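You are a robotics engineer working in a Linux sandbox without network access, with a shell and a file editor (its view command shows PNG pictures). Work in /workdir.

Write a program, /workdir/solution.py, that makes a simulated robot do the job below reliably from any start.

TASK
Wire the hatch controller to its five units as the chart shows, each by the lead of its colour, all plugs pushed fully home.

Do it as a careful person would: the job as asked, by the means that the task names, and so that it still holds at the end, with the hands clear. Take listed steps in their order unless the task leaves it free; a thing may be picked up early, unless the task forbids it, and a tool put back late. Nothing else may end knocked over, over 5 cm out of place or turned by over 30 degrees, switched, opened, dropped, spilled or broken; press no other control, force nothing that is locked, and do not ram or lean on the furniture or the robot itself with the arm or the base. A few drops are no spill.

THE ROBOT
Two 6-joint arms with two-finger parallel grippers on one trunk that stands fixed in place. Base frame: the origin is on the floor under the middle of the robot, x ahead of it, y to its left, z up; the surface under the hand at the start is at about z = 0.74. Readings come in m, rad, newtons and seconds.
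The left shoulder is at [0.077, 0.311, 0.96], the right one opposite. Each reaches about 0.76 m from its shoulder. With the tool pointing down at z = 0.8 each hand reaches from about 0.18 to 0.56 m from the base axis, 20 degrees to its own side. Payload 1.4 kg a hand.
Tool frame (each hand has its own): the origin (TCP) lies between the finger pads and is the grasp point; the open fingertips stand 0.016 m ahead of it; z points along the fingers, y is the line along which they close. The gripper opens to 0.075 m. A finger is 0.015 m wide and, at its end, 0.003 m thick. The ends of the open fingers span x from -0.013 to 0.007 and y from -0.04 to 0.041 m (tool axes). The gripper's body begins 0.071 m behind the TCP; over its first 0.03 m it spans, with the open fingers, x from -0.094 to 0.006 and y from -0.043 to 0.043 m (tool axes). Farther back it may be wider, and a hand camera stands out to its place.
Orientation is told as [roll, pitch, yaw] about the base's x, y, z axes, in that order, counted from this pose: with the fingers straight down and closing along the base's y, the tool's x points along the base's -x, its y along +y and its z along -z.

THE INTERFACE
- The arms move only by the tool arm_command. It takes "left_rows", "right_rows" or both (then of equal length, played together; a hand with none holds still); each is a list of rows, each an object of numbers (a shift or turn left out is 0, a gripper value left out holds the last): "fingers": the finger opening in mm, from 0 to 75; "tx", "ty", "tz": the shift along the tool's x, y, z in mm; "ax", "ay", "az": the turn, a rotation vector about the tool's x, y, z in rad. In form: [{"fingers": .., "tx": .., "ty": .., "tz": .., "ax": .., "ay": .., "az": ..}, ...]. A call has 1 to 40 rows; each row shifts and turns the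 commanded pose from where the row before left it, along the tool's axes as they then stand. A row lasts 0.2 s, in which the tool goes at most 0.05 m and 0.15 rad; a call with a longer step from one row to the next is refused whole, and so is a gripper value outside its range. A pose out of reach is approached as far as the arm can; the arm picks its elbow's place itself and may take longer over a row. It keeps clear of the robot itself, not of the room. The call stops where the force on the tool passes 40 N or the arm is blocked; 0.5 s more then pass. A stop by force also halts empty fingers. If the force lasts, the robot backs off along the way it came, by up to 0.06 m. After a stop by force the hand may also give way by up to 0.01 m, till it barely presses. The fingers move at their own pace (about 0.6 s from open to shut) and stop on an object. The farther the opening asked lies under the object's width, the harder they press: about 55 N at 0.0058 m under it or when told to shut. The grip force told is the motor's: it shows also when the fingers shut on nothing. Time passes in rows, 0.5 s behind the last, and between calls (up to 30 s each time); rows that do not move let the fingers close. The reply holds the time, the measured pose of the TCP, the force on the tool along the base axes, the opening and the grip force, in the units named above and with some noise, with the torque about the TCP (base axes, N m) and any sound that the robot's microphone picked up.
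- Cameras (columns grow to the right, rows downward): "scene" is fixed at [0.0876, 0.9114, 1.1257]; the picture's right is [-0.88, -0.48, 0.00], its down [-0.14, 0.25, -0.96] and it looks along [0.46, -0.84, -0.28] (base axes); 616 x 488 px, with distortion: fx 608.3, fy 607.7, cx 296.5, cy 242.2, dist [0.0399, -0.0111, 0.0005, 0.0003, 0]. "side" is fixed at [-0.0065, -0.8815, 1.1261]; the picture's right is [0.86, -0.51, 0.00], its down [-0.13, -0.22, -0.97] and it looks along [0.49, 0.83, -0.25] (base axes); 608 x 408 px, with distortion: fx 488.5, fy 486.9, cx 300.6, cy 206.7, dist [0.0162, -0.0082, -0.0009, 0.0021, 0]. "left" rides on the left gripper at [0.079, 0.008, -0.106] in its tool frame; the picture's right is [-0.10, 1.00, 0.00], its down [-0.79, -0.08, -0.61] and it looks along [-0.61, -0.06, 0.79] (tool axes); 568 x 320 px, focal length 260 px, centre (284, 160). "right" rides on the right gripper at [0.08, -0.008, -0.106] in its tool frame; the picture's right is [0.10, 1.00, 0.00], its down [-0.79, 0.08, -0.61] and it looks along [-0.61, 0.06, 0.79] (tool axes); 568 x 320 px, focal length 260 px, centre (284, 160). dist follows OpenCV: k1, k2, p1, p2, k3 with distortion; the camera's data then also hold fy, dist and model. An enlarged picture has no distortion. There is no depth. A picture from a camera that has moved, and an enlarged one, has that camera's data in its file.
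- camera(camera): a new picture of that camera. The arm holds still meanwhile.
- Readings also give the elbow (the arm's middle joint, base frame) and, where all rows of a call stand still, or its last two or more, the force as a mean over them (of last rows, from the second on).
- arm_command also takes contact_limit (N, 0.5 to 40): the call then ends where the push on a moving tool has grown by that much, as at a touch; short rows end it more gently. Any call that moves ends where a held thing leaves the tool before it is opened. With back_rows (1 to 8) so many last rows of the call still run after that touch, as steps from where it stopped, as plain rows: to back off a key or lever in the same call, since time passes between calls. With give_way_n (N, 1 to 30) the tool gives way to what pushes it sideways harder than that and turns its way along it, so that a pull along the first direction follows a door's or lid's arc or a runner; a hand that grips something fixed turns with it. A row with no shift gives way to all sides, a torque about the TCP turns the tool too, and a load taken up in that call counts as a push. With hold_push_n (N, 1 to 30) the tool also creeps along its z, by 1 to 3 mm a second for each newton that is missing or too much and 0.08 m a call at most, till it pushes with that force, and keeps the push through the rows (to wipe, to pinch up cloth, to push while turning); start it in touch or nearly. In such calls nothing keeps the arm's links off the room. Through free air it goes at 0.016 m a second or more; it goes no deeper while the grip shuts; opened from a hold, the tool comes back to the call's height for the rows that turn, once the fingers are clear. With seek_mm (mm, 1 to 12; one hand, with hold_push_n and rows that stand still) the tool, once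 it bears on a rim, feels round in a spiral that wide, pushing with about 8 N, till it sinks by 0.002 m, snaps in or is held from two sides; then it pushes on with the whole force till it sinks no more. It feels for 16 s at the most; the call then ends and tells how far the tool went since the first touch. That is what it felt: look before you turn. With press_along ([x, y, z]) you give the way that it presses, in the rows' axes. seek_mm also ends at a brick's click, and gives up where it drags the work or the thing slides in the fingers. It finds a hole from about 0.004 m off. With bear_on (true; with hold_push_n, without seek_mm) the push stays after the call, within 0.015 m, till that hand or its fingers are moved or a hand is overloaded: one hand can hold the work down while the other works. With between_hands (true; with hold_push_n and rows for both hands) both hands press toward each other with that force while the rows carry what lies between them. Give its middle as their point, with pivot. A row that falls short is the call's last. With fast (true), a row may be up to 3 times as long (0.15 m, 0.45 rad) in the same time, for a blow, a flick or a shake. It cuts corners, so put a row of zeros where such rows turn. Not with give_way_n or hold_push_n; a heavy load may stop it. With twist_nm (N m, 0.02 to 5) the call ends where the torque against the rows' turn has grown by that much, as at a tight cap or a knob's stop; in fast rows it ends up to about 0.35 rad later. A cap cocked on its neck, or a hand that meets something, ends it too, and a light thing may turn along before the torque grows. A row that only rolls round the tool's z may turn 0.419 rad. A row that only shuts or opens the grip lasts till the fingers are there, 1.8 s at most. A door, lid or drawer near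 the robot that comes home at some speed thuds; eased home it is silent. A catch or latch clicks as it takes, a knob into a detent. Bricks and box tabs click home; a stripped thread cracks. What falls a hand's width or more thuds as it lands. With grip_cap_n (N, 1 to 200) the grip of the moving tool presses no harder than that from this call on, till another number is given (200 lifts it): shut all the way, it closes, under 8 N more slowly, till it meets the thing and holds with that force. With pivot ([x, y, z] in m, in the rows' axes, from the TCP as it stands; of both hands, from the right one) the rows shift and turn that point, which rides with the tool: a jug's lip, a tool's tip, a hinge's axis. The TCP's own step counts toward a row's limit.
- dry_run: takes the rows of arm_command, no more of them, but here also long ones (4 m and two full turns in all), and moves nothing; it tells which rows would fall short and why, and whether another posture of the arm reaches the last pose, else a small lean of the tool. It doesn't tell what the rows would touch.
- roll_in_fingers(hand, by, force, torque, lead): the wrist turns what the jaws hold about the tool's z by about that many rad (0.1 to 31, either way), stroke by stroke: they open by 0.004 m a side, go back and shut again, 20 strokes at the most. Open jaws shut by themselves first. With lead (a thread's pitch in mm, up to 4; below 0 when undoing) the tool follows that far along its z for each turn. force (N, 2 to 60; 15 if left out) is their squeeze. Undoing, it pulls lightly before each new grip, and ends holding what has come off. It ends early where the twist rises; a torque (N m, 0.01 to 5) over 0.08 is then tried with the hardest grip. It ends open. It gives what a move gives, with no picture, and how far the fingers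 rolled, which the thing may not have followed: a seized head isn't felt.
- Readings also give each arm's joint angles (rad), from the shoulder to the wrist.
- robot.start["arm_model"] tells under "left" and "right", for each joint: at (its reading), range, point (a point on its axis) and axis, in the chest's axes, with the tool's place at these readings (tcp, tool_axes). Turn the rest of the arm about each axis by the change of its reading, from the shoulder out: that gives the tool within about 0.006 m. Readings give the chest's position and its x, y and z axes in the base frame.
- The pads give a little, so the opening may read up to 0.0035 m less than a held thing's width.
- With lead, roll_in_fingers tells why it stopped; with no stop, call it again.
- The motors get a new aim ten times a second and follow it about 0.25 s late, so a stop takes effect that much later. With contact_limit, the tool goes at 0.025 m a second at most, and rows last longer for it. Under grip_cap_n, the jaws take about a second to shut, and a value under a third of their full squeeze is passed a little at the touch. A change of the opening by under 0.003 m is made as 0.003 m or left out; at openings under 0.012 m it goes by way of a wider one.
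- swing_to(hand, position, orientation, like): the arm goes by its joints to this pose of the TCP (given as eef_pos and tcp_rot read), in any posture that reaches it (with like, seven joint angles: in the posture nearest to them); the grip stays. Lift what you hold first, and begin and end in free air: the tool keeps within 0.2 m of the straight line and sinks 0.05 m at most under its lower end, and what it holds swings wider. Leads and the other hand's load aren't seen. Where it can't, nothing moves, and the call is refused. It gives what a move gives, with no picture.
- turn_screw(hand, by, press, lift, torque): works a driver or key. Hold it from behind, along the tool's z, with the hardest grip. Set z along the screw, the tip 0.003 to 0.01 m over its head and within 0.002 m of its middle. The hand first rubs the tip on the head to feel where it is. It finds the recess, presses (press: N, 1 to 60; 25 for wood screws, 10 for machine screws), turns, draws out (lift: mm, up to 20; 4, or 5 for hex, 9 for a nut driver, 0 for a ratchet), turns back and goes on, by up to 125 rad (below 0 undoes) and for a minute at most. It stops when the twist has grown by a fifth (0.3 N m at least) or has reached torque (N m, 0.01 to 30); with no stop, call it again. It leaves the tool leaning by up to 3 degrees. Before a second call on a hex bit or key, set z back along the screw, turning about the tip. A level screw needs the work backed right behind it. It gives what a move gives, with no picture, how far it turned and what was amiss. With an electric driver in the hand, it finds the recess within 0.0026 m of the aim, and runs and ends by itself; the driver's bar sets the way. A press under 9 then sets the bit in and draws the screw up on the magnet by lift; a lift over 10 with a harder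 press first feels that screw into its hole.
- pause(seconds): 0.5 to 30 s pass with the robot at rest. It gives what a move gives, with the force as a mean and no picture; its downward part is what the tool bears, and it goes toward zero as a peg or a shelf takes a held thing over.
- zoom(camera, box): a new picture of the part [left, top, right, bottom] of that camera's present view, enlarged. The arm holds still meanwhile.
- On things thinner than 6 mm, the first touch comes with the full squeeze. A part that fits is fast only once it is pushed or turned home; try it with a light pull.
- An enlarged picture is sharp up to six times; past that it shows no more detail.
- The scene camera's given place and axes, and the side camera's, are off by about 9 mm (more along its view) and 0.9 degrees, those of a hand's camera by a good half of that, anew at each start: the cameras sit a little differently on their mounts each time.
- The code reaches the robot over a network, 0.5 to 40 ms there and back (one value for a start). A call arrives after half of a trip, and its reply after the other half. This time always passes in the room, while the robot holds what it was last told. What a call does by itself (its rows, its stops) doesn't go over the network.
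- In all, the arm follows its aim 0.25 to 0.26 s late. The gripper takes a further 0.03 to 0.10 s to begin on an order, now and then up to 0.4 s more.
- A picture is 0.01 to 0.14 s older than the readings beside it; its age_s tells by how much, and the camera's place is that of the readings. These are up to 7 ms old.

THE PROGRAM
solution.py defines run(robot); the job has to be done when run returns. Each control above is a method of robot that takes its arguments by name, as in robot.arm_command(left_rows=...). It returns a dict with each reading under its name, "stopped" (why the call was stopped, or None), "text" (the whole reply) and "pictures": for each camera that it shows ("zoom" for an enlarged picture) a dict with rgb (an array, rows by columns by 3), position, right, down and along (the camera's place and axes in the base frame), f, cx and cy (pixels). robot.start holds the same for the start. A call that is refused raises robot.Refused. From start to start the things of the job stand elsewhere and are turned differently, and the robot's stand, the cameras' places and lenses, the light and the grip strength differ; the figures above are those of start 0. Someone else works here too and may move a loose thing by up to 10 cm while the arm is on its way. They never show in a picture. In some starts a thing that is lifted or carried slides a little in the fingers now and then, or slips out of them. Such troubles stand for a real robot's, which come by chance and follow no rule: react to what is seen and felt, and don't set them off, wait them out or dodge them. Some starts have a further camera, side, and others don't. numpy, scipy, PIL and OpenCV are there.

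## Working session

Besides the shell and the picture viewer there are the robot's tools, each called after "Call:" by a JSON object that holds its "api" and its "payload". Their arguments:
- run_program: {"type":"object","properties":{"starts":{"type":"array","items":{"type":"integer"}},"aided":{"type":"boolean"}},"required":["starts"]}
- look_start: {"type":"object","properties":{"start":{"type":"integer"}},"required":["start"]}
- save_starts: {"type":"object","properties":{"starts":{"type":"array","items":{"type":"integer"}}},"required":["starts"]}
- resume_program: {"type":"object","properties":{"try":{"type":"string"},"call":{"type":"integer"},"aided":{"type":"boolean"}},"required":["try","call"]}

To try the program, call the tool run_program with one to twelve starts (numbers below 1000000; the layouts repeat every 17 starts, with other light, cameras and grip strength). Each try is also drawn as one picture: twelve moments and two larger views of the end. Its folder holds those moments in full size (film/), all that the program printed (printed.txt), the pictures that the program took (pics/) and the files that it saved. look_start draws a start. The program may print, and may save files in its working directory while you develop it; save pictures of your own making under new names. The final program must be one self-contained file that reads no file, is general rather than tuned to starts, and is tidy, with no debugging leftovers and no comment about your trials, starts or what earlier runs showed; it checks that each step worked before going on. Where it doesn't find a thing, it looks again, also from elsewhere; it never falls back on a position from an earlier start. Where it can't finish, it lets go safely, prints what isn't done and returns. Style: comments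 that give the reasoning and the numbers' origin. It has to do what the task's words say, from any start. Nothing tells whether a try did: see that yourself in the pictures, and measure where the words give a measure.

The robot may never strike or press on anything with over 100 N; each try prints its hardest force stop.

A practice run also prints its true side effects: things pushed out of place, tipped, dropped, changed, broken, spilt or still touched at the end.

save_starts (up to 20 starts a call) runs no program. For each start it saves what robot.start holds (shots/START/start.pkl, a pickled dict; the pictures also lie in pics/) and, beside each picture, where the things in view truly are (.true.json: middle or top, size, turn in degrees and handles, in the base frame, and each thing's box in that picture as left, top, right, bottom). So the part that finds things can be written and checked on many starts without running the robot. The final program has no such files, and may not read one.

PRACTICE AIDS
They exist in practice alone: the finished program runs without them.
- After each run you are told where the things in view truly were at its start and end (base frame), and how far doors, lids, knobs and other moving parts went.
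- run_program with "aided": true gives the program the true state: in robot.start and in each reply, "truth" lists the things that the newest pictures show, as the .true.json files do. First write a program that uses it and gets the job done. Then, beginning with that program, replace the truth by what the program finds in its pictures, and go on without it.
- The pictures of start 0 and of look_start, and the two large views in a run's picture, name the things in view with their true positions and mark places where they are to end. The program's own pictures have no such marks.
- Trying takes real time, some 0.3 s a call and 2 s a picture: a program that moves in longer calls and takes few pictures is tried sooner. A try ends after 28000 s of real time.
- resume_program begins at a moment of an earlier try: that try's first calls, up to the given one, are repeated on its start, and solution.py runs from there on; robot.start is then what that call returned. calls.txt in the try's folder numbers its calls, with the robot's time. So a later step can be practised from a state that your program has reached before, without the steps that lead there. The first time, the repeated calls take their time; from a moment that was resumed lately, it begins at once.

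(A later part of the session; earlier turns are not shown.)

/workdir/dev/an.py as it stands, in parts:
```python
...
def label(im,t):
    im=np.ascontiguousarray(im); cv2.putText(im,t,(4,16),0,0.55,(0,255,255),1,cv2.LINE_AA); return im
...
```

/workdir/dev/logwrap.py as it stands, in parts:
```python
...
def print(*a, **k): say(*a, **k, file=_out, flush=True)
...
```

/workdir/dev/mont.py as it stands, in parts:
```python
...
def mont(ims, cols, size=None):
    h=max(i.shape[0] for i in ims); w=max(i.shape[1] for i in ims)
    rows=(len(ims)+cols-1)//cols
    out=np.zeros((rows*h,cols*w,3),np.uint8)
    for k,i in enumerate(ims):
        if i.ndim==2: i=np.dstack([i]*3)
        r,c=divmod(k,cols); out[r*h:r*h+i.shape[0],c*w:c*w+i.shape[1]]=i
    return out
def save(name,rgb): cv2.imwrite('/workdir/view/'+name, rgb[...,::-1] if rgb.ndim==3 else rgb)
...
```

Call:
{"api": "run_program", "payload": {"starts": [200,201,202,203,204,205,206,207,208,209,210,211]}}

```text
start 200: the program ran to its end; ended at 727 s after 936 calls; force stops 0; side effects: none; picture: runs/029_start200/film.png
truly, at the start (base frame, m): red lead middle [0.685, -0.455, 0.743]; red plug middle [0.588, -0.405, 0.746], turned 79.0 degrees; red plug middle [0.576, -0.464, 0.746], turned 79.0 degrees; green lead middle [0.256, -0.265, 0.739]; green plug middle [0.347, -0.202, 0.746], turned -71.0 degrees; green plug middle [0.367, -0.257, 0.746], turned -71.0 degrees; white lead middle [0.294, 0.267, 0.743]; white plug middle [0.403, 0.253, 0.746], turned -113.0 degrees; white plug middle [0.379, 0.198, 0.746], turned -113.0 degrees; yellow lead middle [0.702, 0.438, 0.743]; yellow plug middle [0.593, 0.416, 0.747], turned 117.0 degrees; yellow plug middle [0.62, 0.363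, 0.747], turned 117.0 degrees; blue lead middle [0.348, 0.038, 0.742]; blue plug middle [0.436, 0.102, 0.745], turned -70.0 degrees; blue plug middle [0.457, 0.046, 0.745], turned -70.0 degrees
truly, at the end (base frame, m): red lead middle [0.382, 0.11, 0.756]; red plug middle [0.49, 0.076, 0.778], turned -89.0 degrees; red plug middle [0.49, 0.15, 0.778], turned -90.0 degrees; green lead middle [0.381, 0.121, 0.754]; green plug middle [0.492, 0.222, 0.778], turned -90.0 degrees; green plug middle [0.492, 0.038, 0.778], turned -90.0 degrees; white lead middle [0.39, 0.145, 0.753]; white plug middle [0.49, 0.3, 0.778], turned -89.0 degrees; white plug middle [0.49, 0.0, 0.778], turned -90.0 degrees; yellow lead middle [0.382, -0.109, 0.756]; yellow plug middle [0.491, -0.18, 0.778], turned -90.0 degrees; yellow plug middle [0.491, -0.076, 0.778], turned -90.0 degrees; blue lead middle [0.386, -0.164, 0.753]; blue plug middle [0.489, -0.038, 0.778], turned -90.0 degrees; blue plug middle [0.489, -0.295, 0.778], turned -90.0 degrees
Trying anew: the fingers get no clean hold of the yellow plug.
Trying anew: the fingers get no clean hold of the yellow plug.
Done: all ten plugs are seen to be home.

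start 201: the program ran to its end; ended at 734 s after 952 calls; force stops 0; side effects: none; picture: runs/029_start201/film.png
truly, at the start (base frame, m): red lead middle [0.706, -0.397, 0.743]; red plug middle [0.598, -0.417, 0.746], turned 117.0 degrees; red plug middle [0.625, -0.47, 0.746], turned 117.0 degrees; green lead middle [0.358, -0.084, 0.742]; green plug middle [0.474, -0.093, 0.746], turned -108.0 degrees; green plug middle [0.444, -0.146, 0.746], turned -109.0 degrees; white lead middle [0.318, 0.243, 0.743]; white plug middle [0.42, 0.283, 0.746], turned -85.0 degrees; white plug middle [0.425, 0.223, 0.746], turned -85.0 degrees; yellow lead middle [0.649, 0.466, 0.743]; yellow plug middle [0.542, 0.496, 0.747], turned 90.0 degrees; yellow plug middle [0.543, 0.436, 0.747], turned 90.0 degrees; blue lead middle [0.335, 0.046, 0.744]; blue plug middle [0.412, 0.127, 0.745], turned -57.0 degrees; blue plug middle [0.45, 0.064, 0.745], turned -69.0 degrees
truly, at the end (base frame, m): red lead middle [0.382, 0.11, 0.756]; red plug middle [0.49, 0.076, 0.778], turned -90.0 degrees; red plug middle [0.49, 0.15, 0.778], turned -90.0 degrees; green lead middle [0.381, 0.121, 0.754]; green plug middle [0.492, 0.222, 0.778], turned -90.0 degrees; green plug middle [0.492, 0.038, 0.778], turned -90.0 degrees; white lead middle [0.389, 0.146, 0.753]; white plug middle [0.49, 0.3, 0.778], turned -89.0 degrees; white plug middle [0.49, 0.0, 0.778], turned -90.0 degrees; yellow lead middle [0.381, -0.108, 0.755]; yellow plug middle [0.491, -0.18, 0.778], turned -90.0 degrees; yellow plug middle [0.491, -0.076, 0.778], turned -90.0 degrees; blue lead middle [0.386, -0.165, 0.753]; blue plug middle [0.489, -0.038, 0.778], turned -90.0 degrees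; blue plug middle [0.489, -0.295, 0.778], turned -90.0 degrees
Done: all ten plugs are seen to be home.

start 202: the program ran to its end; ended at 625 s after 808 calls; force stops 0; side effects: none; picture: runs/029_start202/film.png
truly, at the start (base frame, m): red lead middle [0.542, -0.585, 0.743]; red plug middle [0.46, -0.513, 0.746], turned 65.0 degrees; red plug middle [0.434, -0.567, 0.746], turned 65.0 degrees; green lead middle [0.269, -0.417, 0.742]; green plug middle [0.336, -0.328, 0.746], turned -53.0 degrees; green plug middle [0.372, -0.376, 0.746], turned -53.0 degrees; white lead middle [0.253, 0.165, 0.743]; white plug middle [0.358, 0.135, 0.746], turned -122.0 degrees; white plug middle [0.327, 0.084, 0.746], turned -122.0 degrees; yellow lead middle [0.689, 0.24, 0.743]; yellow plug middle [0.599, 0.304, 0.747], turned 70.0 degrees; yellow plug middle [0.578, 0.248, 0.747], turned 70.0 degrees; blue lead middle [0.267, -0.136, 0.742]; blue plug middle [0.375, -0.13, 0.745], turned -103.0 degrees; blue plug middle [0.362, -0.189, 0.745], turned -103.0 degrees; wiring chart middle [0.662, -0.133, 0.873], turned -92.0 degrees
truly, at the end (base frame, m): red lead middle [0.332, 0.013, 0.757]; red plug middle [0.44, -0.024, 0.778], turned -90.0 degrees; red plug middle [0.44, 0.05, 0.778], turned -90.0 degrees; green lead middle [0.337, 0.004, 0.755]; green plug middle [0.442, 0.122, 0.778], turned -89.0 degrees; green plug middle [0.442, -0.062, 0.778], turned -90.0 degrees; white lead middle [0.345, 0.026, 0.754]; white plug middle [0.44, 0.2, 0.778], turned -89.0 degrees; white plug middle [0.44, -0.1, 0.778], turned -90.0 degrees; yellow lead middle [0.332, -0.206, 0.755]; yellow plug middle [0.441, -0.28, 0.778], turned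 -90.0 degrees; yellow plug middle [0.441, -0.176, 0.777], turned -90.0 degrees; blue lead middle [0.336, -0.265, 0.753]; blue plug middle [0.439, -0.138, 0.778], turned -90.0 degrees; blue plug middle [0.439, -0.395, 0.778], turned -90.0 degrees
Done: all ten plugs are seen to be home.

start 203: the program ran to its end; ended at 3297 s after 4852 calls; force stops 0; side effects: none; picture: runs/029_start203/film.png
truly, at the start (base frame, m): red lead middle [0.652, -0.391, 0.743]; red plug middle [0.543, -0.402, 0.746], turned 112.0 degrees; red plug middle [0.566, -0.457, 0.746], turned 112.0 degrees; green lead middle [0.304, -0.13, 0.744]; green plug middle [0.414, -0.144, 0.746], turned -115.0 degrees; green plug middle [0.393, -0.204, 0.746], turned -115.0 degrees; white lead middle [0.335, 0.214, 0.743]; white plug middle [0.41, 0.294, 0.746], turned -59.0 degrees; white plug middle [0.441, 0.242, 0.746], turned -59.0 degrees; yellow lead middle [0.608, 0.46, 0.743]; yellow plug middle [0.498, 0.442, 0.747], turned 114.0 degrees; yellow plug middle [0.523, 0.388, 0.747], turned 114.0 degrees; blue lead middle [0.34, -0.008, 0.742]; blue plug middle [0.405, 0.079, 0.745], turned -53.0 degrees; blue plug middle [0.441, 0.032, 0.745], turned -53.0 degrees
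truly, at the end (base frame, m): red lead middle [0.288, 0.124, 0.705]; red plug middle [0.225, 0.122, 0.512], turned -161.0 degrees; red plug middle [0.49, 0.15, 0.778], turned 89.0 degrees; green lead middle [0.381, 0.119, 0.754]; green plug middle [0.492, 0.222, 0.778], turned -90.0 degrees; green plug middle [0.492, 0.038, 0.778], turned -90.0 degrees; white lead middle [0.389, 0.144, 0.753]; white plug middle [0.49, 0.3, 0.778], turned -89.0 degrees; white plug middle [0.49, 0.0, 0.778], turned -90.0 degrees; yellow lead middle [0.381, -0.118, 0.756]; yellow plug middle [0.491, -0.18, 0.778], turned -90.0 degrees; yellow plug middle [0.491, -0.076, 0.778], turned -91.0 degrees; blue lead middle [0.385, -0.168, 0.753]; blue plug middle [0.489, -0.038, 0.778], turned -90.0 degrees; blue plug middle [0.489, -0.295, 0.778], turned -90.0 degrees
Trying anew: no loose red plug is to be seen.
Trying anew: no loose red plug is to be seen.
Trying anew: no loose red plug is to be seen.
Trying anew: no loose red plug is to be seen.
Trying anew: no loose red plug is to be seen.
Trying anew: no loose red plug is to be seen.
Trying anew: no loose red plug is to be seen.
Trying anew: no loose red plug is to be seen.
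Trying anew: no loose red plug is to be seen.
Trying anew: no loose red plug is to be seen.
Trying anew: no loose red plug is to be seen.
Trying anew: no loose red plug is to be seen.
Trying anew: no loose red plug is to be seen.
Trying anew: no loose red plug is to be seen.
Trying anew: no loose red plug is to be seen.
Trying anew: no loose red plug is to be seen.
Trying anew: no loose red plug is to be seen.
Trying anew: no loose red plug is to be seen.
Trying anew: no loose red plug is to be seen.
Trying anew: no loose red plug is to be seen.
Trying anew: no loose red plug is to be seen.
Trying anew: no loose red plug is to be seen.
Trying anew: no loose red plug is to be seen.
Trying anew: no loose red plug is to be seen.
Trying anew: no loose red plug is to be seen.
Trying anew: no loose red plug is to be seen.
Trying anew: no loose red plug is to be seen.
Trying anew: no loose red plug is to be seen.
Trying anew: no loose red plug is to be seen.
Trying anew: no loose red plug is to be seen.
Trying anew: no loose red plug is to be seen.
Trying anew: no loose red plug is to be seen.
Trying anew: no loose red plug is to be seen.
Trying anew: no loose red plug is to be seen.
Trying anew: no loose red plug is to be seen.
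Trying anew: no loose red plug is to be seen.
Not done: red in port 1.

start 204: the program ran to its end; ended at 698 s after 894 calls; force stops 0; side effects: none; picture: runs/029_start204/film.png
truly, at the start (base frame, m): red lead middle [0.741, -0.307, 0.743]; red plug middle [0.621, -0.303, 0.746], turned 119.0 degrees; red plug middle [0.65, -0.356, 0.746], turned 119.0 degrees; green lead middle [0.275, -0.258, 0.742]; green plug middle [0.371, -0.203, 0.746], turned -75.0 degrees; green plug middle [0.386, -0.26, 0.746], turned -75.0 degrees; white lead middle [0.287, 0.197, 0.742]; white plug middle [0.376, 0.253, 0.746], turned -75.0 degrees; white plug middle [0.395, 0.197, 0.746], turned -74.0 degrees; yellow lead middle [0.736, 0.397, 0.743]; yellow plug middle [0.633, 0.437, 0.747], turned 84.0 degrees; yellow plug middle [0.627, 0.378, 0.747], turned 84.0 degrees; blue lead middle [0.299, 0.0, 0.742]; blue plug middle [0.399, 0.035, 0.745], turned -84.0 degrees; blue plug middle [0.407, -0.023, 0.745], turned -87.0 degrees
truly, at the end (base frame, m): red lead middle [0.374, 0.115, 0.755]; red plug middle [0.49, 0.076, 0.778], turned -90.0 degrees; red plug middle [0.49, 0.15, 0.778], turned -89.0 degrees; green lead middle [0.38, 0.133, 0.754]; green plug middle [0.492, 0.222, 0.778], turned -90.0 degrees; green plug middle [0.492, 0.038, 0.778], turned -90.0 degrees; white lead middle [0.389, 0.146, 0.753]; white plug middle [0.489, 0.299, 0.777], turned -88.0 degrees; white plug middle [0.49, 0.0, 0.778], turned -91.0 degrees; yellow lead middle [0.381, -0.111, 0.755]; yellow plug middle [0.491, -0.18, 0.778], turned -90.0 degrees; yellow plug middle [0.491, -0.076, 0.778], turned -90.0 degrees; blue lead middle [0.387, -0.167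, 0.753]; blue plug middle [0.489, -0.038, 0.778], turned -90.0 degrees; blue plug middle [0.489, -0.295, 0.778], turned -90.0 degrees
Done: all ten plugs are seen to be home.

start 205: the program ran to its end; ended at 803 s after 1018 calls; force stops 0; side effects: none; picture: runs/029_start205/film.png
truly, at the start (base frame, m): red lead middle [0.698, -0.294, 0.743]; red plug middle [0.588, -0.293, 0.746], turned 105.0 degrees; red plug middle [0.604, -0.351, 0.746], turned 105.0 degrees; green lead middle [0.218, -0.071, 0.74]; green plug middle [0.326, -0.049, 0.746], turned -94.0 degrees; green plug middle [0.323, -0.108, 0.746], turned -94.0 degrees; white lead middle [0.307, 0.417, 0.743]; white plug middle [0.414, 0.44, 0.746], turned -94.0 degrees; white plug middle [0.41, 0.38, 0.746], turned -94.0 degrees; yellow lead middle [0.742, 0.451, 0.743]; yellow plug middle [0.637, 0.457, 0.747], turned 96.0 degrees; yellow plug middle [0.643, 0.397, 0.747], turned 96.0 degrees; blue lead middle [0.282, 0.171, 0.742]; blue plug middle [0.388, 0.195, 0.745], turned -94.0 degrees; blue plug middle [0.385, 0.135, 0.745], turned -94.0 degrees; wiring chart middle [0.653, 0.114, 0.873], turned -93.0 degrees
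truly, at the end (base frame, m): red lead middle [0.331, 0.207, 0.757]; red plug middle [0.44, 0.176, 0.778], turned -90.0 degrees; red plug middle [0.44, 0.25, 0.778], turned -90.0 degrees; green lead middle [0.33, 0.226, 0.754]; green plug middle [0.442, 0.322, 0.778], turned -90.0 degrees; green plug middle [0.442, 0.138, 0.778], turned -90.0 degrees; white lead middle [0.339, 0.25, 0.753]; white plug middle [0.44, 0.4, 0.778], turned -89.0 degrees; white plug middle [0.44, 0.1, 0.778], turned -90.0 degrees; yellow lead middle [0.332, -0.01, 0.755]; yellow plug middle [0.441, -0.08, 0.778], turned -89.0 degrees; yellow plug middle [0.441, 0.024, 0.778], turned -90.0 degrees; blue lead middle [0.336, -0.064, 0.752]; blue plug middle [0.439, 0.062, 0.778], turned -90.0 degrees; blue plug middle [0.44, -0.195, 0.778], turned -90.0 degrees
Trying anew: the fingers get no clean hold of the yellow plug.
Trying anew: the fingers get no clean hold of the red plug.
Done: all ten plugs are seen to be home.

start 206: the program ran to its end; ended at 707 s after 896 calls; force stops 0; side effects: none; picture: runs/029_start206/film.png
truly, at the start (base frame, m): red lead middle [0.728, -0.451, 0.743]; red plug middle [0.632, -0.399, 0.746], turned 77.0 degrees; red plug middle [0.619, -0.457, 0.746], turned 77.0 degrees; green lead middle [0.156, -0.27, 0.712]; green plug middle [0.244, -0.209, 0.747], turned -75.0 degrees; green plug middle [0.26, -0.27, 0.746], turned -76.0 degrees; white lead middle [0.293, 0.246, 0.743]; white plug middle [0.401, 0.232, 0.746], turned -113.0 degrees; white plug middle [0.378, 0.177, 0.746], turned -113.0 degrees; yellow lead middle [0.55, 0.412, 0.743]; yellow plug middle [0.442, 0.387, 0.747], turned 119.0 degrees; yellow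 plug middle [0.471, 0.334, 0.747], turned 119.0 degrees; blue lead middle [0.245, -0.071, 0.742]; blue plug middle [0.351, -0.046, 0.745], turned -93.0 degrees; blue plug middle [0.348, -0.106, 0.745], turned -93.0 degrees; wiring chart middle [0.648, 0.031, 0.873], turned -92.0 degrees
truly, at the end (base frame, m): red lead middle [0.333, 0.065, 0.757]; red plug middle [0.44, 0.026, 0.778], turned -90.0 degrees; red plug middle [0.44, 0.1, 0.778], turned -90.0 degrees; green lead middle [0.331, 0.076, 0.754]; green plug middle [0.442, 0.172, 0.778], turned -90.0 degrees; green plug middle [0.442, -0.012, 0.778], turned -90.0 degrees; white lead middle [0.339, 0.094, 0.753]; white plug middle [0.44, 0.25, 0.778], turned -89.0 degrees; white plug middle [0.44, -0.05, 0.778], turned -90.0 degrees; yellow lead middle [0.338, -0.151, 0.757]; yellow plug middle [0.441, -0.23, 0.777], turned -91.0 degrees; yellow plug middle [0.441, -0.126, 0.777], turned -90.0 degrees; blue lead middle [0.329, -0.217, 0.753]; blue plug middle [0.439, -0.088, 0.778], turned -90.0 degrees; blue plug middle [0.439, -0.345, 0.778], turned -90.0 degrees
Done: all ten plugs are seen to be home.

start 207: the program ran to its end; ended at 755 s after 966 calls; force stops 0; side effects: none; picture: runs/029_start207/film.png
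truly, at the start (base frame, m): red lead middle [0.504, -0.538, 0.743]; red plug middle [0.438, -0.451, 0.746], turned 54.0 degrees; red plug middle [0.402, -0.499, 0.746], turned 54.0 degrees; green lead middle [0.28, -0.229, 0.742]; green plug middle [0.361, -0.153, 0.746], turned -62.0 degrees; green plug middle [0.389, -0.206, 0.746], turned -62.0 degrees; white lead middle [0.275, 0.243, 0.743]; white plug middle [0.378, 0.21, 0.746], turned -124.0 degrees; white plug middle [0.345, 0.16, 0.746], turned -124.0 degrees; yellow lead middle [0.625, 0.382, 0.743]; yellow plug middle [0.522, 0.424, 0.747], turned 83.0 degrees; yellow plug middle [0.515, 0.365, 0.747], turned 83.0 degrees; blue lead middle [0.296, 0.043, 0.742]; blue plug middle [0.404, 0.06, 0.745], turned -97.0 degrees; blue plug middle [0.397, 0.0, 0.745], turned -97.0 degrees; wiring chart middle [0.662, -0.053, 0.873], turned -89.0 degrees
truly, at the end (base frame, m): red lead middle [0.331, 0.055, 0.756]; red plug middle [0.44, 0.026, 0.778], turned -90.0 degrees; red plug middle [0.44, 0.1, 0.778], turned -89.0 degrees; green lead middle [0.331, 0.072, 0.754]; green plug middle [0.442, 0.172, 0.778], turned -90.0 degrees; green plug middle [0.442, -0.012, 0.778], turned -90.0 degrees; white lead middle [0.339, 0.096, 0.753]; white plug middle [0.44, 0.25, 0.778], turned -89.0 degrees; white plug middle [0.44, -0.05, 0.778], turned -90.0 degrees; yellow lead middle [0.332, -0.158, 0.755]; yellow plug middle [0.441, -0.23, 0.778], turned -90.0 degrees; yellow plug middle [0.441, -0.126, 0.777], turned -90.0 degrees; blue lead middle [0.336, -0.209, 0.753]; blue plug middle [0.439, -0.088, 0.778], turned -90.0 degrees; blue plug middle [0.439, -0.345, 0.778], turned -90.0 degrees
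Trying anew: a pose is out of reach.
Trying anew: the fingers get no clean hold of the yellow plug.
Done: all ten plugs are seen to be home.

start 208: the program ran to its end; ended at 770 s after 937 calls; force stops 0; side effects: none; picture: runs/029_start208/film.png
truly, at the start (base frame, m): red lead middle [0.658, -0.345, 0.743]; red plug middle [0.553, -0.375, 0.746], turned 122.0 degrees; red plug middle [0.585, -0.425, 0.746], turned 122.0 degrees; green lead middle [0.246, -0.225, 0.735]; green plug middle [0.351, -0.194, 0.746], turned -89.0 degrees; green plug middle [0.352, -0.252, 0.746], turned -89.0 degrees; white lead middle [0.227, 0.273, 0.731]; white plug middle [0.334, 0.257, 0.746], turned -114.0 degrees; white plug middle [0.31, 0.204, 0.747], turned -113.0 degrees; yellow lead middle [0.726, 0.426, 0.743]; yellow plug middle [0.623, 0.385, 0.747], turned 127.0 degrees; yellow plug middle [0.659, 0.338, 0.747], turned 127.0 degrees; blue lead middle [0.315, -0.002, 0.742]; blue plug middle [0.423, -0.02, 0.745], turned -115.0 degrees; blue plug middle [0.397, -0.074, 0.745], turned -115.0 degrees
truly, at the end (base frame, m): red lead middle [0.382, 0.111, 0.758]; red plug middle [0.49, 0.076, 0.778], turned -90.0 degrees; red plug middle [0.49, 0.15, 0.778], turned -90.0 degrees; green lead middle [0.391, 0.093, 0.757]; green plug middle [0.492, 0.222, 0.778], turned -89.0 degrees; green plug middle [0.492, 0.038, 0.778], turned -90.0 degrees; white lead middle [0.39, 0.148, 0.753]; white plug middle [0.49, 0.3, 0.778], turned -89.0 degrees; white plug middle [0.49, 0.0, 0.778], turned -90.0 degrees; yellow lead middle [0.382, -0.118, 0.755]; yellow plug middle [0.491, -0.18, 0.778], turned -90.0 degrees; yellow plug middle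 [0.491, -0.076, 0.778], turned -90.0 degrees; blue lead middle [0.386, -0.161, 0.753]; blue plug middle [0.489, -0.038, 0.778], turned -90.0 degrees; blue plug middle [0.489, -0.295, 0.778], turned -90.0 degrees
Done: all ten plugs are seen to be home.

start 209: the program ran to its end; ended at 702 s after 939 calls; force stops 0; side effects: none; picture: runs/029_start209/film.png
truly, at the start (base frame, m): red lead middle [0.697, -0.483, 0.743]; red plug middle [0.633, -0.395, 0.746], turned 52.0 degrees; red plug middle [0.596, -0.442, 0.746], turned 52.0 degrees; green lead middle [0.274, -0.297, 0.742]; green plug middle [0.376, -0.252, 0.746], turned -82.0 degrees; green plug middle [0.385, -0.312, 0.746], turned -82.0 degrees; white lead middle [0.279, 0.227, 0.743]; white plug middle [0.367, 0.294, 0.746], turned -69.0 degrees; white plug middle [0.388, 0.238, 0.746], turned -69.0 degrees; yellow lead middle [0.497, 0.47, 0.743]; yellow plug middle [0.392, 0.434, 0.747], turned 124.0 degrees; yellow plug middle [0.426, 0.385, 0.747], turned 124.0 degrees; blue lead middle [0.296, 0.106, 0.744]; blue plug middle [0.398, 0.125, 0.745], turned -95.0 degrees; blue plug middle [0.401, 0.066, 0.745], turned -91.0 degrees; wiring chart middle [0.662, -0.035, 0.873], turned -91.0 degrees
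truly, at the end (base frame, m): red lead middle [0.333, 0.112, 0.757]; red plug middle [0.44, 0.076, 0.778], turned -89.0 degrees; red plug middle [0.44, 0.15, 0.778], turned -89.0 degrees; green lead middle [0.331, 0.121, 0.754]; green plug middle [0.442, 0.222, 0.778], turned -90.0 degrees; green plug middle [0.442, 0.038, 0.778], turned -90.0 degrees; white lead middle [0.339, 0.145, 0.753]; white plug middle [0.44, 0.3, 0.778], turned -89.0 degrees; white plug middle [0.44, 0.0, 0.778], turned -90.0 degrees; yellow lead middle [0.332, -0.107, 0.755]; yellow plug middle [0.441, -0.18, 0.778], turned -90.0 degrees; yellow plug middle [0.441, -0.076, 0.777], turned -90.0 degrees; blue lead middle [0.335, -0.161, 0.753]; blue plug middle [0.439, -0.038, 0.778], turned -90.0 degrees; blue plug middle [0.44, -0.295, 0.778], turned -90.0 degrees
Done: all ten plugs are seen to be home.

start 210: the program ran to its end; ended at 614 s after 789 calls; force stops 0; side effects: none; picture: runs/029_start210/film.png
truly, at the start (base frame, m): red lead middle [0.707, -0.451, 0.743]; red plug middle [0.612, -0.397, 0.746], turned 76.0 degrees; red plug middle [0.597, -0.455, 0.746], turned 76.0 degrees; green lead middle [0.286, -0.223, 0.742]; green plug middle [0.376, -0.158, 0.746], turned -69.0 degrees; green plug middle [0.397, -0.214, 0.746], turned -69.0 degrees; white lead middle [0.299, 0.284, 0.743]; white plug middle [0.407, 0.301, 0.746], turned -97.0 degrees; white plug middle [0.4, 0.242, 0.746], turned -97.0 degrees; yellow lead middle [0.734, 0.459, 0.743]; yellow plug middle [0.623, 0.467, 0.747], turned 102.0 degrees; yellow plug middle [0.636, 0.408, 0.747], turned 102.0 degrees; blue lead middle [0.314, -0.076, 0.742]; blue plug middle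 [0.401, -0.039, 0.745], turned -60.0 degrees; blue plug middle [0.431, -0.091, 0.745], turned -60.0 degrees
truly, at the end (base frame, m): red lead middle [0.383, 0.112, 0.756]; red plug middle [0.49, 0.076, 0.778], turned -90.0 degrees; red plug middle [0.49, 0.15, 0.778], turned -90.0 degrees; green lead middle [0.379, 0.123, 0.754]; green plug middle [0.492, 0.222, 0.778], turned -90.0 degrees; green plug middle [0.492, 0.038, 0.778], turned -90.0 degrees; white lead middle [0.389, 0.149, 0.753]; white plug middle [0.49, 0.3, 0.778], turned -89.0 degrees; white plug middle [0.49, 0.0, 0.778], turned -90.0 degrees; yellow lead middle [0.381, -0.114, 0.756]; yellow plug middle [0.491, -0.18, 0.778], turned -91.0 degrees; yellow plug middle [0.491, -0.076, 0.778], turned -90.0 degrees; blue lead middle [0.386, -0.149, 0.753]; blue plug middle [0.489, -0.038, 0.778], turned -90.0 degrees; blue plug middle [0.489, -0.295, 0.778], turned -90.0 degrees
Trying anew: the fingers get no clean hold of the red plug.
Done: all ten plugs are seen to be home.

start 211: the program ran to its end; ended at 775 s after 975 calls; force stops 0; side effects: none; picture: runs/029_start211/film.png
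truly, at the start (base frame, m): red lead middle [0.708, -0.474, 0.743]; red plug middle [0.632, -0.395, 0.746], turned 60.0 degrees; red plug middle [0.602, -0.447, 0.746], turned 60.0 degrees; green lead middle [0.294, -0.176, 0.742]; green plug middle [0.396, -0.129, 0.746], turned -81.0 degrees; green plug middle [0.405, -0.188, 0.746], turned -81.0 degrees; white lead middle [0.278, 0.303, 0.743]; white plug middle [0.385, 0.321, 0.746], turned -96.0 degrees; white plug middle [0.379, 0.261, 0.746], turned -96.0 degrees; yellow lead middle [0.747, 0.363, 0.743]; yellow plug middle [0.664, 0.353, 0.747], turned 85.0 degrees; yellow plug middle [0.659, 0.293, 0.747], turned 85.0 degrees; blue lead middle [0.264, 0.017, 0.742]; blue plug middle [0.372, 0.008, 0.745], turned -111.0 degrees; blue plug middle [0.351, -0.049, 0.745], turned -111.0 degrees; wiring chart middle [0.664, 0.028, 0.873], turned -94.0 degrees
truly, at the end (base frame, m): red lead middle [0.332, 0.107, 0.756]; red plug middle [0.44, 0.076, 0.778], turned -90.0 degrees; red plug middle [0.44, 0.15, 0.778], turned -90.0 degrees; green lead middle [0.332, 0.126, 0.754]; green plug middle [0.442, 0.222, 0.778], turned -90.0 degrees; green plug middle [0.442, 0.038, 0.778], turned -90.0 degrees; white lead middle [0.339, 0.151, 0.753]; white plug middle [0.44, 0.3, 0.778], turned -90.0 degrees; white plug middle [0.44, 0.0, 0.778], turned -91.0 degrees; yellow lead middle [0.348, -0.075, 0.761]; yellow plug middle [0.441, -0.18, 0.778], turned -90.0 degrees; yellow plug middle [0.441, -0.076, 0.778], turned -91.0 degrees; blue lead middle [0.331, -0.171, 0.753]; blue plug middle [0.439, -0.038, 0.778], turned -90.0 degrees; blue plug middle [0.439, -0.295, 0.778], turned -90.0 degrees
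Done: all ten plugs are seen to be home.
```

View /workdir/runs/029_start203/film.png

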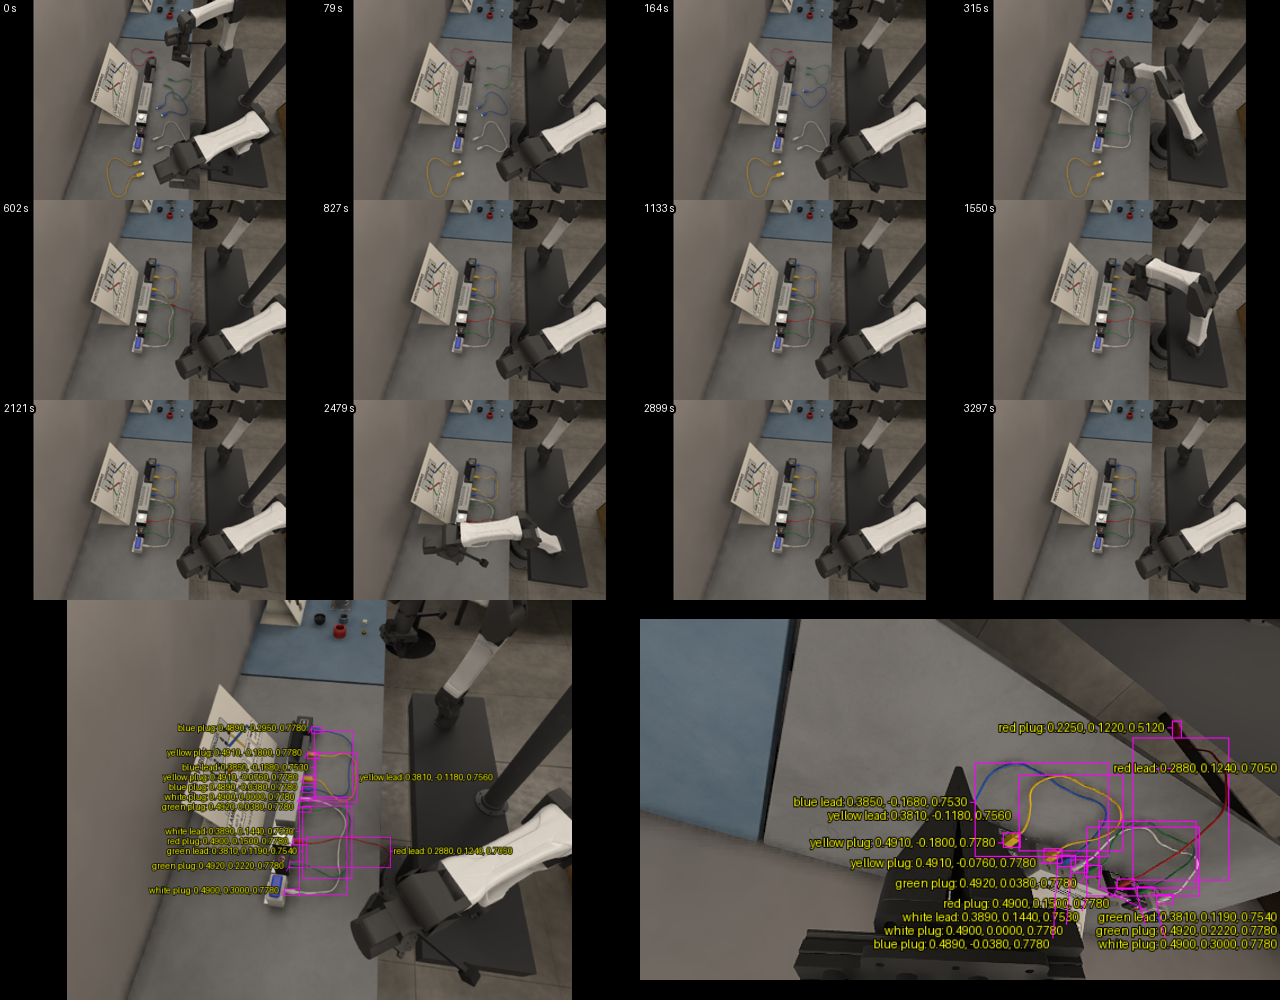

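```bash
cd /workdir; ls runs/029_start203 runs/029_start203/film; ls runs/029_start203/pics | wc -l; ls runs/029_start203/pics | head; ls runs/029_start203/pics | tail -4; head -5 runs/029_start203/calls.txt | cut -c1-250; cat dev/py; cat dev/mkresume.py; cat dev/main.py; cat dev/build.sh
```

```text
runs/029_start203:
calls.txt
film
film.png
pics
printed.txt
solution.py

runs/029_start203/film:
00_0s.png
01_79s.png
02_164s.png
03_315s.png
04_602s.png
05_827s.png
06_1133s.png
07_1550s.png
08_2121s.png
09_2479s.png
10_2899s.png
11_3297s.png
6322
000_left.json
000_left.png
000_right.json
000_right.png
000_scene.json
000_scene.png
000_side.json
000_side.png
007_zoom.json
007_zoom.png
998_left.json
998_left.png
999_zoom.json
999_zoom.png
1 2.0 s arm_command
2 4.7 s arm_command
3 5.4 s arm_command
4 7.9 s arm_command
5 8.7 s arm_command
#!/bin/bash
# py: run stdin with "from an import *"
(echo "import sys; sys.path.insert(0,\"/workdir/dev\"); from an import *"; cat) > /tmp/_p.py; cd /workdir; python /tmp/_p.py "$@"
"""mk((run,start,call[,last socket]),...): solution.py that resumes from the checkpoint at or before call"""
from an import *
import base64,zlib,subprocess
def mk(*cases,extra=''):
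    D={}
    for n,st,call,*last in cases:
        r=R(n,st); S=pickle.load(open(r.dir+'/states.pkl','rb')); k=max(c for c in S if c<=call)
        start={a:b for a,b in r.start.items() if a not in('truth','text')}; start['pictures']={c:dict(p,rgb=np.zeros_like(p['rgb'])) for c,p in r.start['pictures'].items() if c in SIDES}
        o=r.log[r.prev(k)][2]
        D[tuple(o['left_eef_pos'])+tuple(o['right_eef_pos'])+(o['time_s']*1e-3,)]=(start,S[k],last[0] if last else None); print(r.dir.split('/')[-1],'call',k)
    open('/workdir/dev/main_r.py','w').write('''
import base64 as _b, zlib as _z
_D=_pickle.loads(_z.decompress(_b.b64decode(%r)))
def main(L):
    global checkpoint
    now=L.start if 'left_eef_pos' in L.start else L.pause(seconds=0.5)
    key=np.r_[now['left_eef_pos'],now['right_eef_pos'],now['time_s']*1e-3]
    start,s,last=_D[min(_D,key=lambda k:norm(np.array(k)-key))]; s=_pickle.loads(s); L.start=start
    job=Job(L); c=job.cal; c.values=s['values']; c.fingertips=s['fingertips']
    for side,q,op,marks,play in s['looks']:
        K=Look(side,q,op); K.marks=marks; K.play=play; c.looks.append(K)
    job.table.chart=s['chart']; job.table.home=s['home']; job.arms[0].adrift.update(s['adrift'])
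    for a,d in zip(job.arms,s['arms']): a.__dict__.update(d)
    if job.table.home: job.checked=set(PLUGS.values())
    job.survey=lambda:None; _c=checkpoint
    def checkpoint(job,name):
        if last in job.table.home: raise Abort('finished '+last)
        _c(job,name)
    %s
    attempt(job.wire); print('Done' if not job.left_to_do() else 'Not done',job.left_to_do())
'''%(base64.b64encode(zlib.compress(pickle.dumps(D))),extra))
    subprocess.run(['/workdir/dev/build.sh','dev/main_r.py'])
main = _run
#!/bin/bash
# build.sh [main.py]: lib for offline use; with a main, a logging solution.py
cd /workdir; cat parts/*.py > dev/lib.py
if [ -n "$1" ]; then (cat parts/*.py; cat dev/logwrap.py; cat $1) > solution.py; fi
```

```bash
cd /workdir && awk '$2>520 && $2<720' runs/029_start203/calls.txt | awk '{printf "%s:%s:%s ", $1,$2,substr($4,1,3)}' | fold -w 200; echo; ls runs/029_start203/pics | grep -E "^(7[0-9][0-9]|8[0-9][0-9]|9[0-4][0-9])_(left|right).png" | tr '\n' ' '; cat dev/an.py | head -80; df -h /workdir | tail -1
```

```text
717:522.8:arm 718:522.8:cam 719:522.9:zoo 720:526.4:arm 721:527.2:arm 722:528.2:arm 723:529.7:arm 724:529.7:cam 725:529.7:zoo 726:529.9:zoo 727:533.5:arm 728:534.2:arm 729:535.1:arm 730:535.1:cam 731:
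535.2:zoo 732:535.2:zoo 733:535.2:zoo 734:535.2:zoo 735:535.6:cam 736:535.6:zoo 737:535.6:zoo 738:535.6:zoo 739:535.6:zoo 740:535.9:zoo 741:536.0:zoo 742:540.8:arm 743:541.5:arm 744:541.5:cam 745:541.
5:zoo 746:541.8:zoo 747:543.3:arm 748:543.3:cam 749:543.6:zoo 750:545.8:arm 751:546.5:arm 752:547.4:arm 753:549.0:arm 754:557.6:arm 755:566.0:arm 756:568.1:arm 757:568.1:cam 758:568.1:zoo 759:570.4:ar
m 760:571.8:arm 761:573.3:arm 762:577.7:arm 763:578.4:arm 764:579.3:arm 765:579.3:cam 766:579.3:zoo 767:579.4:zoo 768:579.4:zoo 769:579.4:zoo 770:579.6:zoo 771:580.1:cam 772:580.1:zoo 773:580.2:zoo 77
4:580.2:zoo 775:580.2:zoo 776:582.9:arm 777:583.6:arm 778:583.6:cam 779:583.6:zoo 780:583.6:zoo 781:583.6:zoo 782:583.7:zoo 783:587.0:arm 784:587.0:cam 785:587.1:zoo 786:587.1:zoo 787:587.1:zoo 788:58
7.1:zoo 789:590.4:arm 790:591.1:arm 791:591.9:arm 792:594.4:arm 793:595.1:arm 794:595.1:cam 795:595.1:zoo 796:595.2:zoo 797:595.2:zoo 798:595.2:zoo 799:598.6:arm 800:598.6:cam 801:598.6:zoo 802:598.7:
zoo 803:598.7:zoo 804:598.7:zoo 805:602.0:arm 806:602.7:arm 807:603.5:arm 808:605.8:arm 809:606.5:arm 810:606.5:cam 811:606.5:zoo 812:606.6:zoo 813:606.6:zoo 814:606.6:zoo 815:610.2:arm 816:610.9:arm 
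817:610.9:cam 818:611.0:zoo 819:611.0:zoo 820:611.0:zoo 821:611.0:zoo 822:614.1:arm 823:614.8:arm 824:615.5:arm 825:617.9:arm 826:618.6:arm 827:618.6:cam 828:618.7:zoo 829:618.7:zoo 830:618.7:zoo 831:
618.7:zoo 832:622.3:arm 833:623.0:arm 834:623.1:cam 835:623.1:zoo 836:623.1:zoo 837:623.1:zoo 838:623.1:zoo 839:626.2:arm 840:626.9:arm 841:627.7:arm 842:630.4:arm 843:630.4:cam 844:630.5:zoo 845:630.
5:zoo 846:630.5:zoo 847:630.5:zoo 848:633.1:arm 849:633.1:cam 850:633.1:zoo 851:633.2:zoo 852:633.2:zoo 853:633.2:zoo 854:635.7:arm 855:636.4:arm 856:637.1:arm 857:639.9:arm 858:639.9:cam 859:639.9:zo
o 860:640.0:zoo 861:640.0:zoo 862:640.0:zoo 863:642.6:arm 864:642.6:cam 865:642.6:zoo 866:642.7:zoo 867:642.7:zoo 868:642.7:zoo 869:645.2:arm 870:645.9:arm 871:646.6:arm 872:650.2:arm 873:650.9:arm 87
4:650.9:cam 875:651.0:zoo 876:651.2:zoo 877:652.7:arm 878:652.7:cam 879:652.7:zoo 880:652.9:zoo 881:656.0:arm 882:657.4:arm 883:657.4:cam 884:657.4:zoo 885:657.7:zoo 886:660.1:arm 887:660.1:cam 888:66
0.2:zoo 889:660.4:zoo 890:663.4:arm 891:664.7:arm 892:664.7:cam 893:664.8:zoo 894:665.0:zoo 895:667.1:arm 896:667.1:cam 897:667.1:zoo 898:667.3:zoo 899:669.3:arm 900:670.8:arm 901:672.4:arm 902:673.1:
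arm 903:674.0:arm 904:675.6:arm 905:677.2:arm 906:680.4:arm 907:681.7:arm 908:681.7:cam 909:681.7:zoo 910:681.9:zoo 911:683.8:arm 912:683.8:cam 913:683.8:zoo 914:685.4:arm 915:685.4:cam 916:685.4:zoo 
917:686.7:arm 918:687.7:arm 919:687.7:cam 920:687.7:zoo 921:690.7:arm 922:690.7:cam 923:690.7:zoo 924:694.3:arm 925:695.0:arm 926:695.9:arm 927:697.4:arm 928:697.4:cam 929:697.5:zoo 930:697.6:zoo 931:
700.8:arm 932:701.5:arm 933:702.4:arm 934:702.5:cam 935:702.5:zoo 936:702.5:zoo 937:702.5:zoo 938:702.5:zoo 939:702.9:cam 940:702.9:zoo 941:702.9:zoo 942:702.9:zoo 943:703.0:zoo 944:703.2:zoo 945:706.
0:arm 946:706.7:arm 947:706.7:cam 948:706.8:zoo 949:706.8:zoo 950:706.8:zoo 951:706.8:zoo 952:710.2:arm 953:710.2:cam 954:710.2:zoo 955:710.2:zoo 956:710.3:zoo 957:710.3:zoo 958:713.6:arm 959:714.3:ar
m 960:715.0:arm 961:717.4:arm 962:718.1:arm 963:718.1:cam 964:718.1:zoo 965:718.1:zoo 966:718.1:zoo 967:718.2:zoo 
702_left.png 706_left.png 714_left.png 721_left.png 727_right.png 733_right.png 737_right.png 749_right.png 753_right.png 756_right.png 760_right.png 763_right.png 769_right.png 775_left.png 780_right.png 790_right.png 794_right.png 803_right.png 812_left.png 818_right.png 825_left.png 831_left.png 841_right.png 847_right.png 858_left.png 865_left.png 875_right.png 882_right.png 891_left.png 897_left.png 907_right.png 913_right.png 923_left.png 927_left.png 932_left.png 936_left.png 941_left.png 945_left.png import sys,time,os; sys.path.insert(0,'/workdir/dev')
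from mont import *; import lib; from lib import *; from mont import run
lib.trace=lambda *a,**k:None
def six(T): return np.r_[T[:3, 3] / MM, turn_vector(T[:3, :3]) / DEG]
lib.six=six; lib.truth=lambda *a:''; lib.checkpoint=lambda *a:None; lib.where=lambda *a:''; lib.show=lambda *a:''
np.set_printoptions(precision=2,suppress=True,linewidth=220)
class R:
    def __init__(s,n,st):
        s.dir=glob.glob(f'/workdir/runs/{n:03d}_*start{st}')[0]; s.start,s.log=pickle.load(open(s.dir+'/log.pkl','rb')); s.extra=pickle.load(open(s.dir+'/extra.pkl','rb'))
        s.ch={c:Chain(s.start,c) for c in SIDES}
    def shot(s,i):
        p=dict(list(s.log[i][2]['pictures'].values())[0]); p['rgb']=cv2.imdecode(p['rgb'],1); return Shot(p)
    def im(s,i,g=1.3): return np.ascontiguousarray((s.shot(i).rgb[::-1,::-1]*g).clip(0,255).astype(np.uint8))
    def view(s,k):
        e=s.extra[k]; return View(s.shot(e['call']),e['camera'],cv2.imdecode(e['hidden'],0),e['table'])
    def draw(s,k):
        e=s.extra[k]; return label(draw(s.view(k),PLUGS[e['plug']],e['place']),f'#{k}')
    def whole(s,a,b,cam=None): return [i for i in range(a,min(b,len(s.log))) if s.log[i][0]=='camera' and cam in (None,s.log[i][1]['camera'])]
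    def T(s,i,c):
        o=s.log[i][2]; return pose(o[c+'_eef_pos'],Rotation.from_euler('xyz',o[c+'_tcp_rot']).as_matrix()@FINGERS_DOWN)
    def q(s,i,c): return np.array(s.log[i][2][c+'_joint angles'])[Chain.JOINTS]
    def prev(s,i): return max(j for j in range(i) if 'left_eef_pos' in s.log[j][2])
    def truth(s,i,name):
        return [(np.array(t['centre']),round((t['yaw']+270)%360-180),t.get('tilt')) for t in s.log[i][2].get('truth',[]) if t['name']==name+' plug']
def rowsT(rows):
    T=np.eye(4); out=[]
    for r in rows: T=T@pose(np.array([r['tx'],r['ty'],r['tz']])*MM,turn(np.array([r['ax'],r['ay'],r['az']]))); out.append(T)
    return out
def label(im,t):
    im=np.ascontiguousarray(im); cv2.putText(im,t,(4,16),0,0.55,(0,255,255),1,cv2.LINE_AA); return im
def draw(view,plug,T):
    im=(view.shot.rgb*1.3).clip(0,255).astype(np.uint8)
    cs,_=cv2.findContours(view.hidden,cv2.RETR_LIST,cv2.CHAIN_APPROX_SIMPLE); cv2.drawContours(im,cs,-1,(150,0,150),1)
    if T is not None:
        p,n,e,_=find_edges(plug,T,view,0.6)
        for u in view.pixels(carry(T,outline(plug,T,view)[0])): cv2.circle(im,tuple(int(a) for a in np.round(u*16)),10,(0,255,255),-1,shift=4)
        for u in e: cv2.circle(im,tuple(int(a) for a in np.round(u*16)),10,(255,0,255),-1,shift=4)
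        u=view.pixels(carry(T,[plug.nose,0,0])); cv2.circle(im,tuple(int(a) for a in u),2,(255,255,0),-1)
    return im[::-1,::-1]
class FakeR:
    class Refused(Exception): pass
    def __init__(s,start): s.start=start
def restore(r,call=None):
    S=pickle.load(open(r.dir+'/states.pkl','rb')); k=max(c for c in S if call is None or c<=call); s=pickle.loads(S[k])
    job=Job(FakeR(r.start)); c=job.cal; c.values=s['values']; c.fingertips=s['fingertips']
    for side,q,op,marks,play in s['looks']:
        L=Look(side,q,op); L.marks=marks; L.play=play; c.looks.append(L)
    job.table.chart=s['chart'] if isinstance(s['chart'],tuple) else (s['chart'],110); job.table.home=s['home']
    for a,d in zip(job.arms,s['arms']): a.__dict__.update(d)
    return job
def at(job,plug,d,u,h): return level_pose(job.table.spot(d*MM,u*MM,plug.height/2),h*DEG)@pose(-plug.middle)
def where(job, T): return '(d%d u%d %d°)' % (*(np.array(job.table.across(carry(T, (-0.014, 0, 0)))) / MM), heading(T) / DEG)
def show(h): return '%s%d b%d' % ('B' if h.backward else 'F', round(h.tilt / DEG), round(h.back/MM))
def ortho(r,call,job=None,u0=-420,u1=420,d0=-10,d1=300,s=1.5):
    """top view from the last two overlooks before call"""
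    job=job or restore(r,call); T=job.table
    u,d=np.meshgrid(np.arange(u0,u1,s),np.arange(d0,d1,s)); P=T.spot(d*MM,u*MM,3*MM); out=np.zeros(u.shape+(3,)); best=np.zeros(u.shape)
    for c in SIDES:
        i=[i for i in r.whole(0,call,c) if all(r.log[i+j][0]=='zoom' for j in range(1,5)) and abs(np.diff(r.log[i+1][1]['box'][::2])-568/1.8)<2][-1]
        L=Look(c,r.q(r.prev(i),c),0)
        for j in range(1,5):
            v=T.view(L,r.shot(i+j),[]); px=v.pixels(P); w=v.clear(px)*v.scale(P); m=w>best
            out[m]=sample(v.shot.rgb,px)[m]; best[m]=w[m]
    im=(out*1.3).clip(0,255).astype(np.uint8)
    for x in range(-400,401,100):
        if u0<x<u1: im[::6,int((x-u0)/s)]=(255,255,255) if x==0 else (0,0,0)
    for y in (0,100,200): im[int((y-d0)/s),::6]=0
    return label(im,str(call))
/dev/vda        252G   20G   62G  24% /
```

```bash
cd /workdir && cat runs/029_start203/pics/749_right.json | head -c 600; echo; cat dev/mont.py; dev/py <<'EOF'
import glob,json
d='/workdir/runs/029_start203/pics/'
fs=sorted([f for f in glob.glob(d+'*_left.png')+glob.glob(d+'*_right.png')],key=lambda f:int(f.split('/')[-1].split('_')[0]))[2:]
calls=[l.split() for l in open('/workdir/runs/029_start203/calls.txt')]
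cams=[c for c in calls if c[3]=='camera']
print(len(fs),len(cams))
sel=[(f,c) for f,c in zip(fs,cams) if 728<int(c[0])<942]
print([(f.split('/')[-1],c[0]) for f,c in sel])
ims=[label((np.array(cv2.imread(f))[::-1,::-1,::-1]*1.3).clip(0,255).astype(np.uint8),c[0]+' '+c[1]+' '+f.split('_')[-1][:1]) for f,c in sel]
keep=[i for i,(f,c) in enumerate(sel) if int(c[0]) in (757,765,771,784,799,874,878,883,892,896,908,934)]
save('a.png',mont([ims[i] for i in keep],3))
EOF
```

```text
{"position": [0.3056, -0.0769, 0.8296], "right": [-0.1007, 0.9937, -0.0499], "down": [0.2386, 0.0728, 0.9684], "along": [0.9659, 0.0856, -0.2444], "f": 260.1, "cx": 284.0, "cy": 160.0, "age_s": 0.022}
import pickle, numpy as np, cv2, json, glob
def load(i): return pickle.load(open(f'/workdir/shots/{i}/start.pkl','rb'))
def mont(ims, cols, size=None):
    h=max(i.shape[0] for i in ims); w=max(i.shape[1] for i in ims)
    rows=(len(ims)+cols-1)//cols
    out=np.zeros((rows*h,cols*w,3),np.uint8)
    for k,i in enumerate(ims):
        if i.ndim==2: i=np.dstack([i]*3)
        r,c=divmod(k,cols); out[r*h:r*h+i.shape[0],c*w:c*w+i.shape[1]]=i
    return out
def save(name,rgb): cv2.imwrite('/workdir/view/'+name, rgb[...,::-1] if rgb.ndim==3 else rgb)
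if __name__=='__main__':
    for a,rng in enumerate([range(0,6),range(6,12),range(12,17)]):
        save(f'scene{a}.png',mont([load(i)['pictures']['scene']['rgb'] for i in rng],3))
    for i in range(17):
        s=load(i)
        print(i,list(s['pictures']), s['pictures']['scene']['position'],s['pictures']['scene']['rgb'].shape, s['left_eef_pos'], s['pictures']['left']['f'], s['pictures']['left']['rgb'].shape, s['chest position'])
        seen={}
        for f in glob.glob(f'/workdir/shots/{i}/pics/*.true.json'):
            for t in json.load(open(f))['things']:
                seen[(t['name'],tuple(t['centre']))]=t
        for k in sorted(seen):
            t=seen[k]
            if 'lead' not in k[0]: print('   ',k,t.get('size'),t.get('yaw'),t.get('tilt'))
def run(n,st=None):
    d=sorted(glob.glob(f'/workdir/runs/{n:03d}_start'+('*' if st is None else str(st))))[0]
    return pickle.load(open(d+'/log.pkl','rb'))
def pics(log):
    out=[]
    for i,e in enumerate(log):
        for c,p in e[2]['pictures'].items():
            out.append(dict(p,cam=e[1].get('camera'),i=i,o=e[2],tag=e[4],box=e[1].get('box')))
    return out
def up(p): return np.ascontiguousarray(p['rgb'][::-1,::-1]) if p['cam'] in('left','right') else p['rgb']
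667 667
[('775_left.png', '730'), ('780_right.png', '735'), ('790_right.png', '744'), ('794_right.png', '748'), ('803_right.png', '757'), ('812_left.png', '765'), ('818_right.png', '771'), ('825_left.png', '778'), ('831_left.png', '784'), ('841_right.png', '794'), ('847_right.png', '800'), ('858_left.png', '810'), ('865_left.png', '817'), ('875_right.png', '827'), ('882_right.png', '834'), ('891_left.png', '843'), ('897_left.png', '849'), ('907_right.png', '858'), ('913_right.png', '864'), ('923_left.png', '874'), ('927_left.png', '878'), ('932_left.png', '883'), ('936_left.png', '887'), ('941_left.png', '892'), ('945_left.png', '896'), ('958_left.png', '908'), ('962_left.png', '912'), ('965_left.png', '915'), ('969_left.png', '919'), ('972_left.png', '922'), ('978_left.png', '928'), ('984_left.png', '934'), ('989_right.png', '939')]
```

```bash
cd /workdir && cmp solution.py dev/final_029.py && echo same && dev/py <<'EOF'
import glob,json
d='/workdir/runs/029_start203/pics/'
fs=sorted([f for f in glob.glob(d+'*_left.png')+glob.glob(d+'*_right.png')],key=lambda f:int(f.split('/')[-1].split('_')[0]))[2:]
calls=[l.split() for l in open('/workdir/runs/029_start203/calls.txt')]
cams=[c for c in calls if c[3]=='camera']
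sel=[(f,c) for f,c in zip(fs,cams) if int(c[0]) in (757,765,771,784,800,874,883,892,896,908,934,939)]
ims=[label((np.array(cv2.imread(f))[::-1,::-1,::-1]*1.3).clip(0,255).astype(np.uint8),c[0]+' '+c[1]+' '+f.split('_')[-1][:1]) for f,c in sel]
save('a.png',mont(ims,3))
EOF
```

```text
same
```

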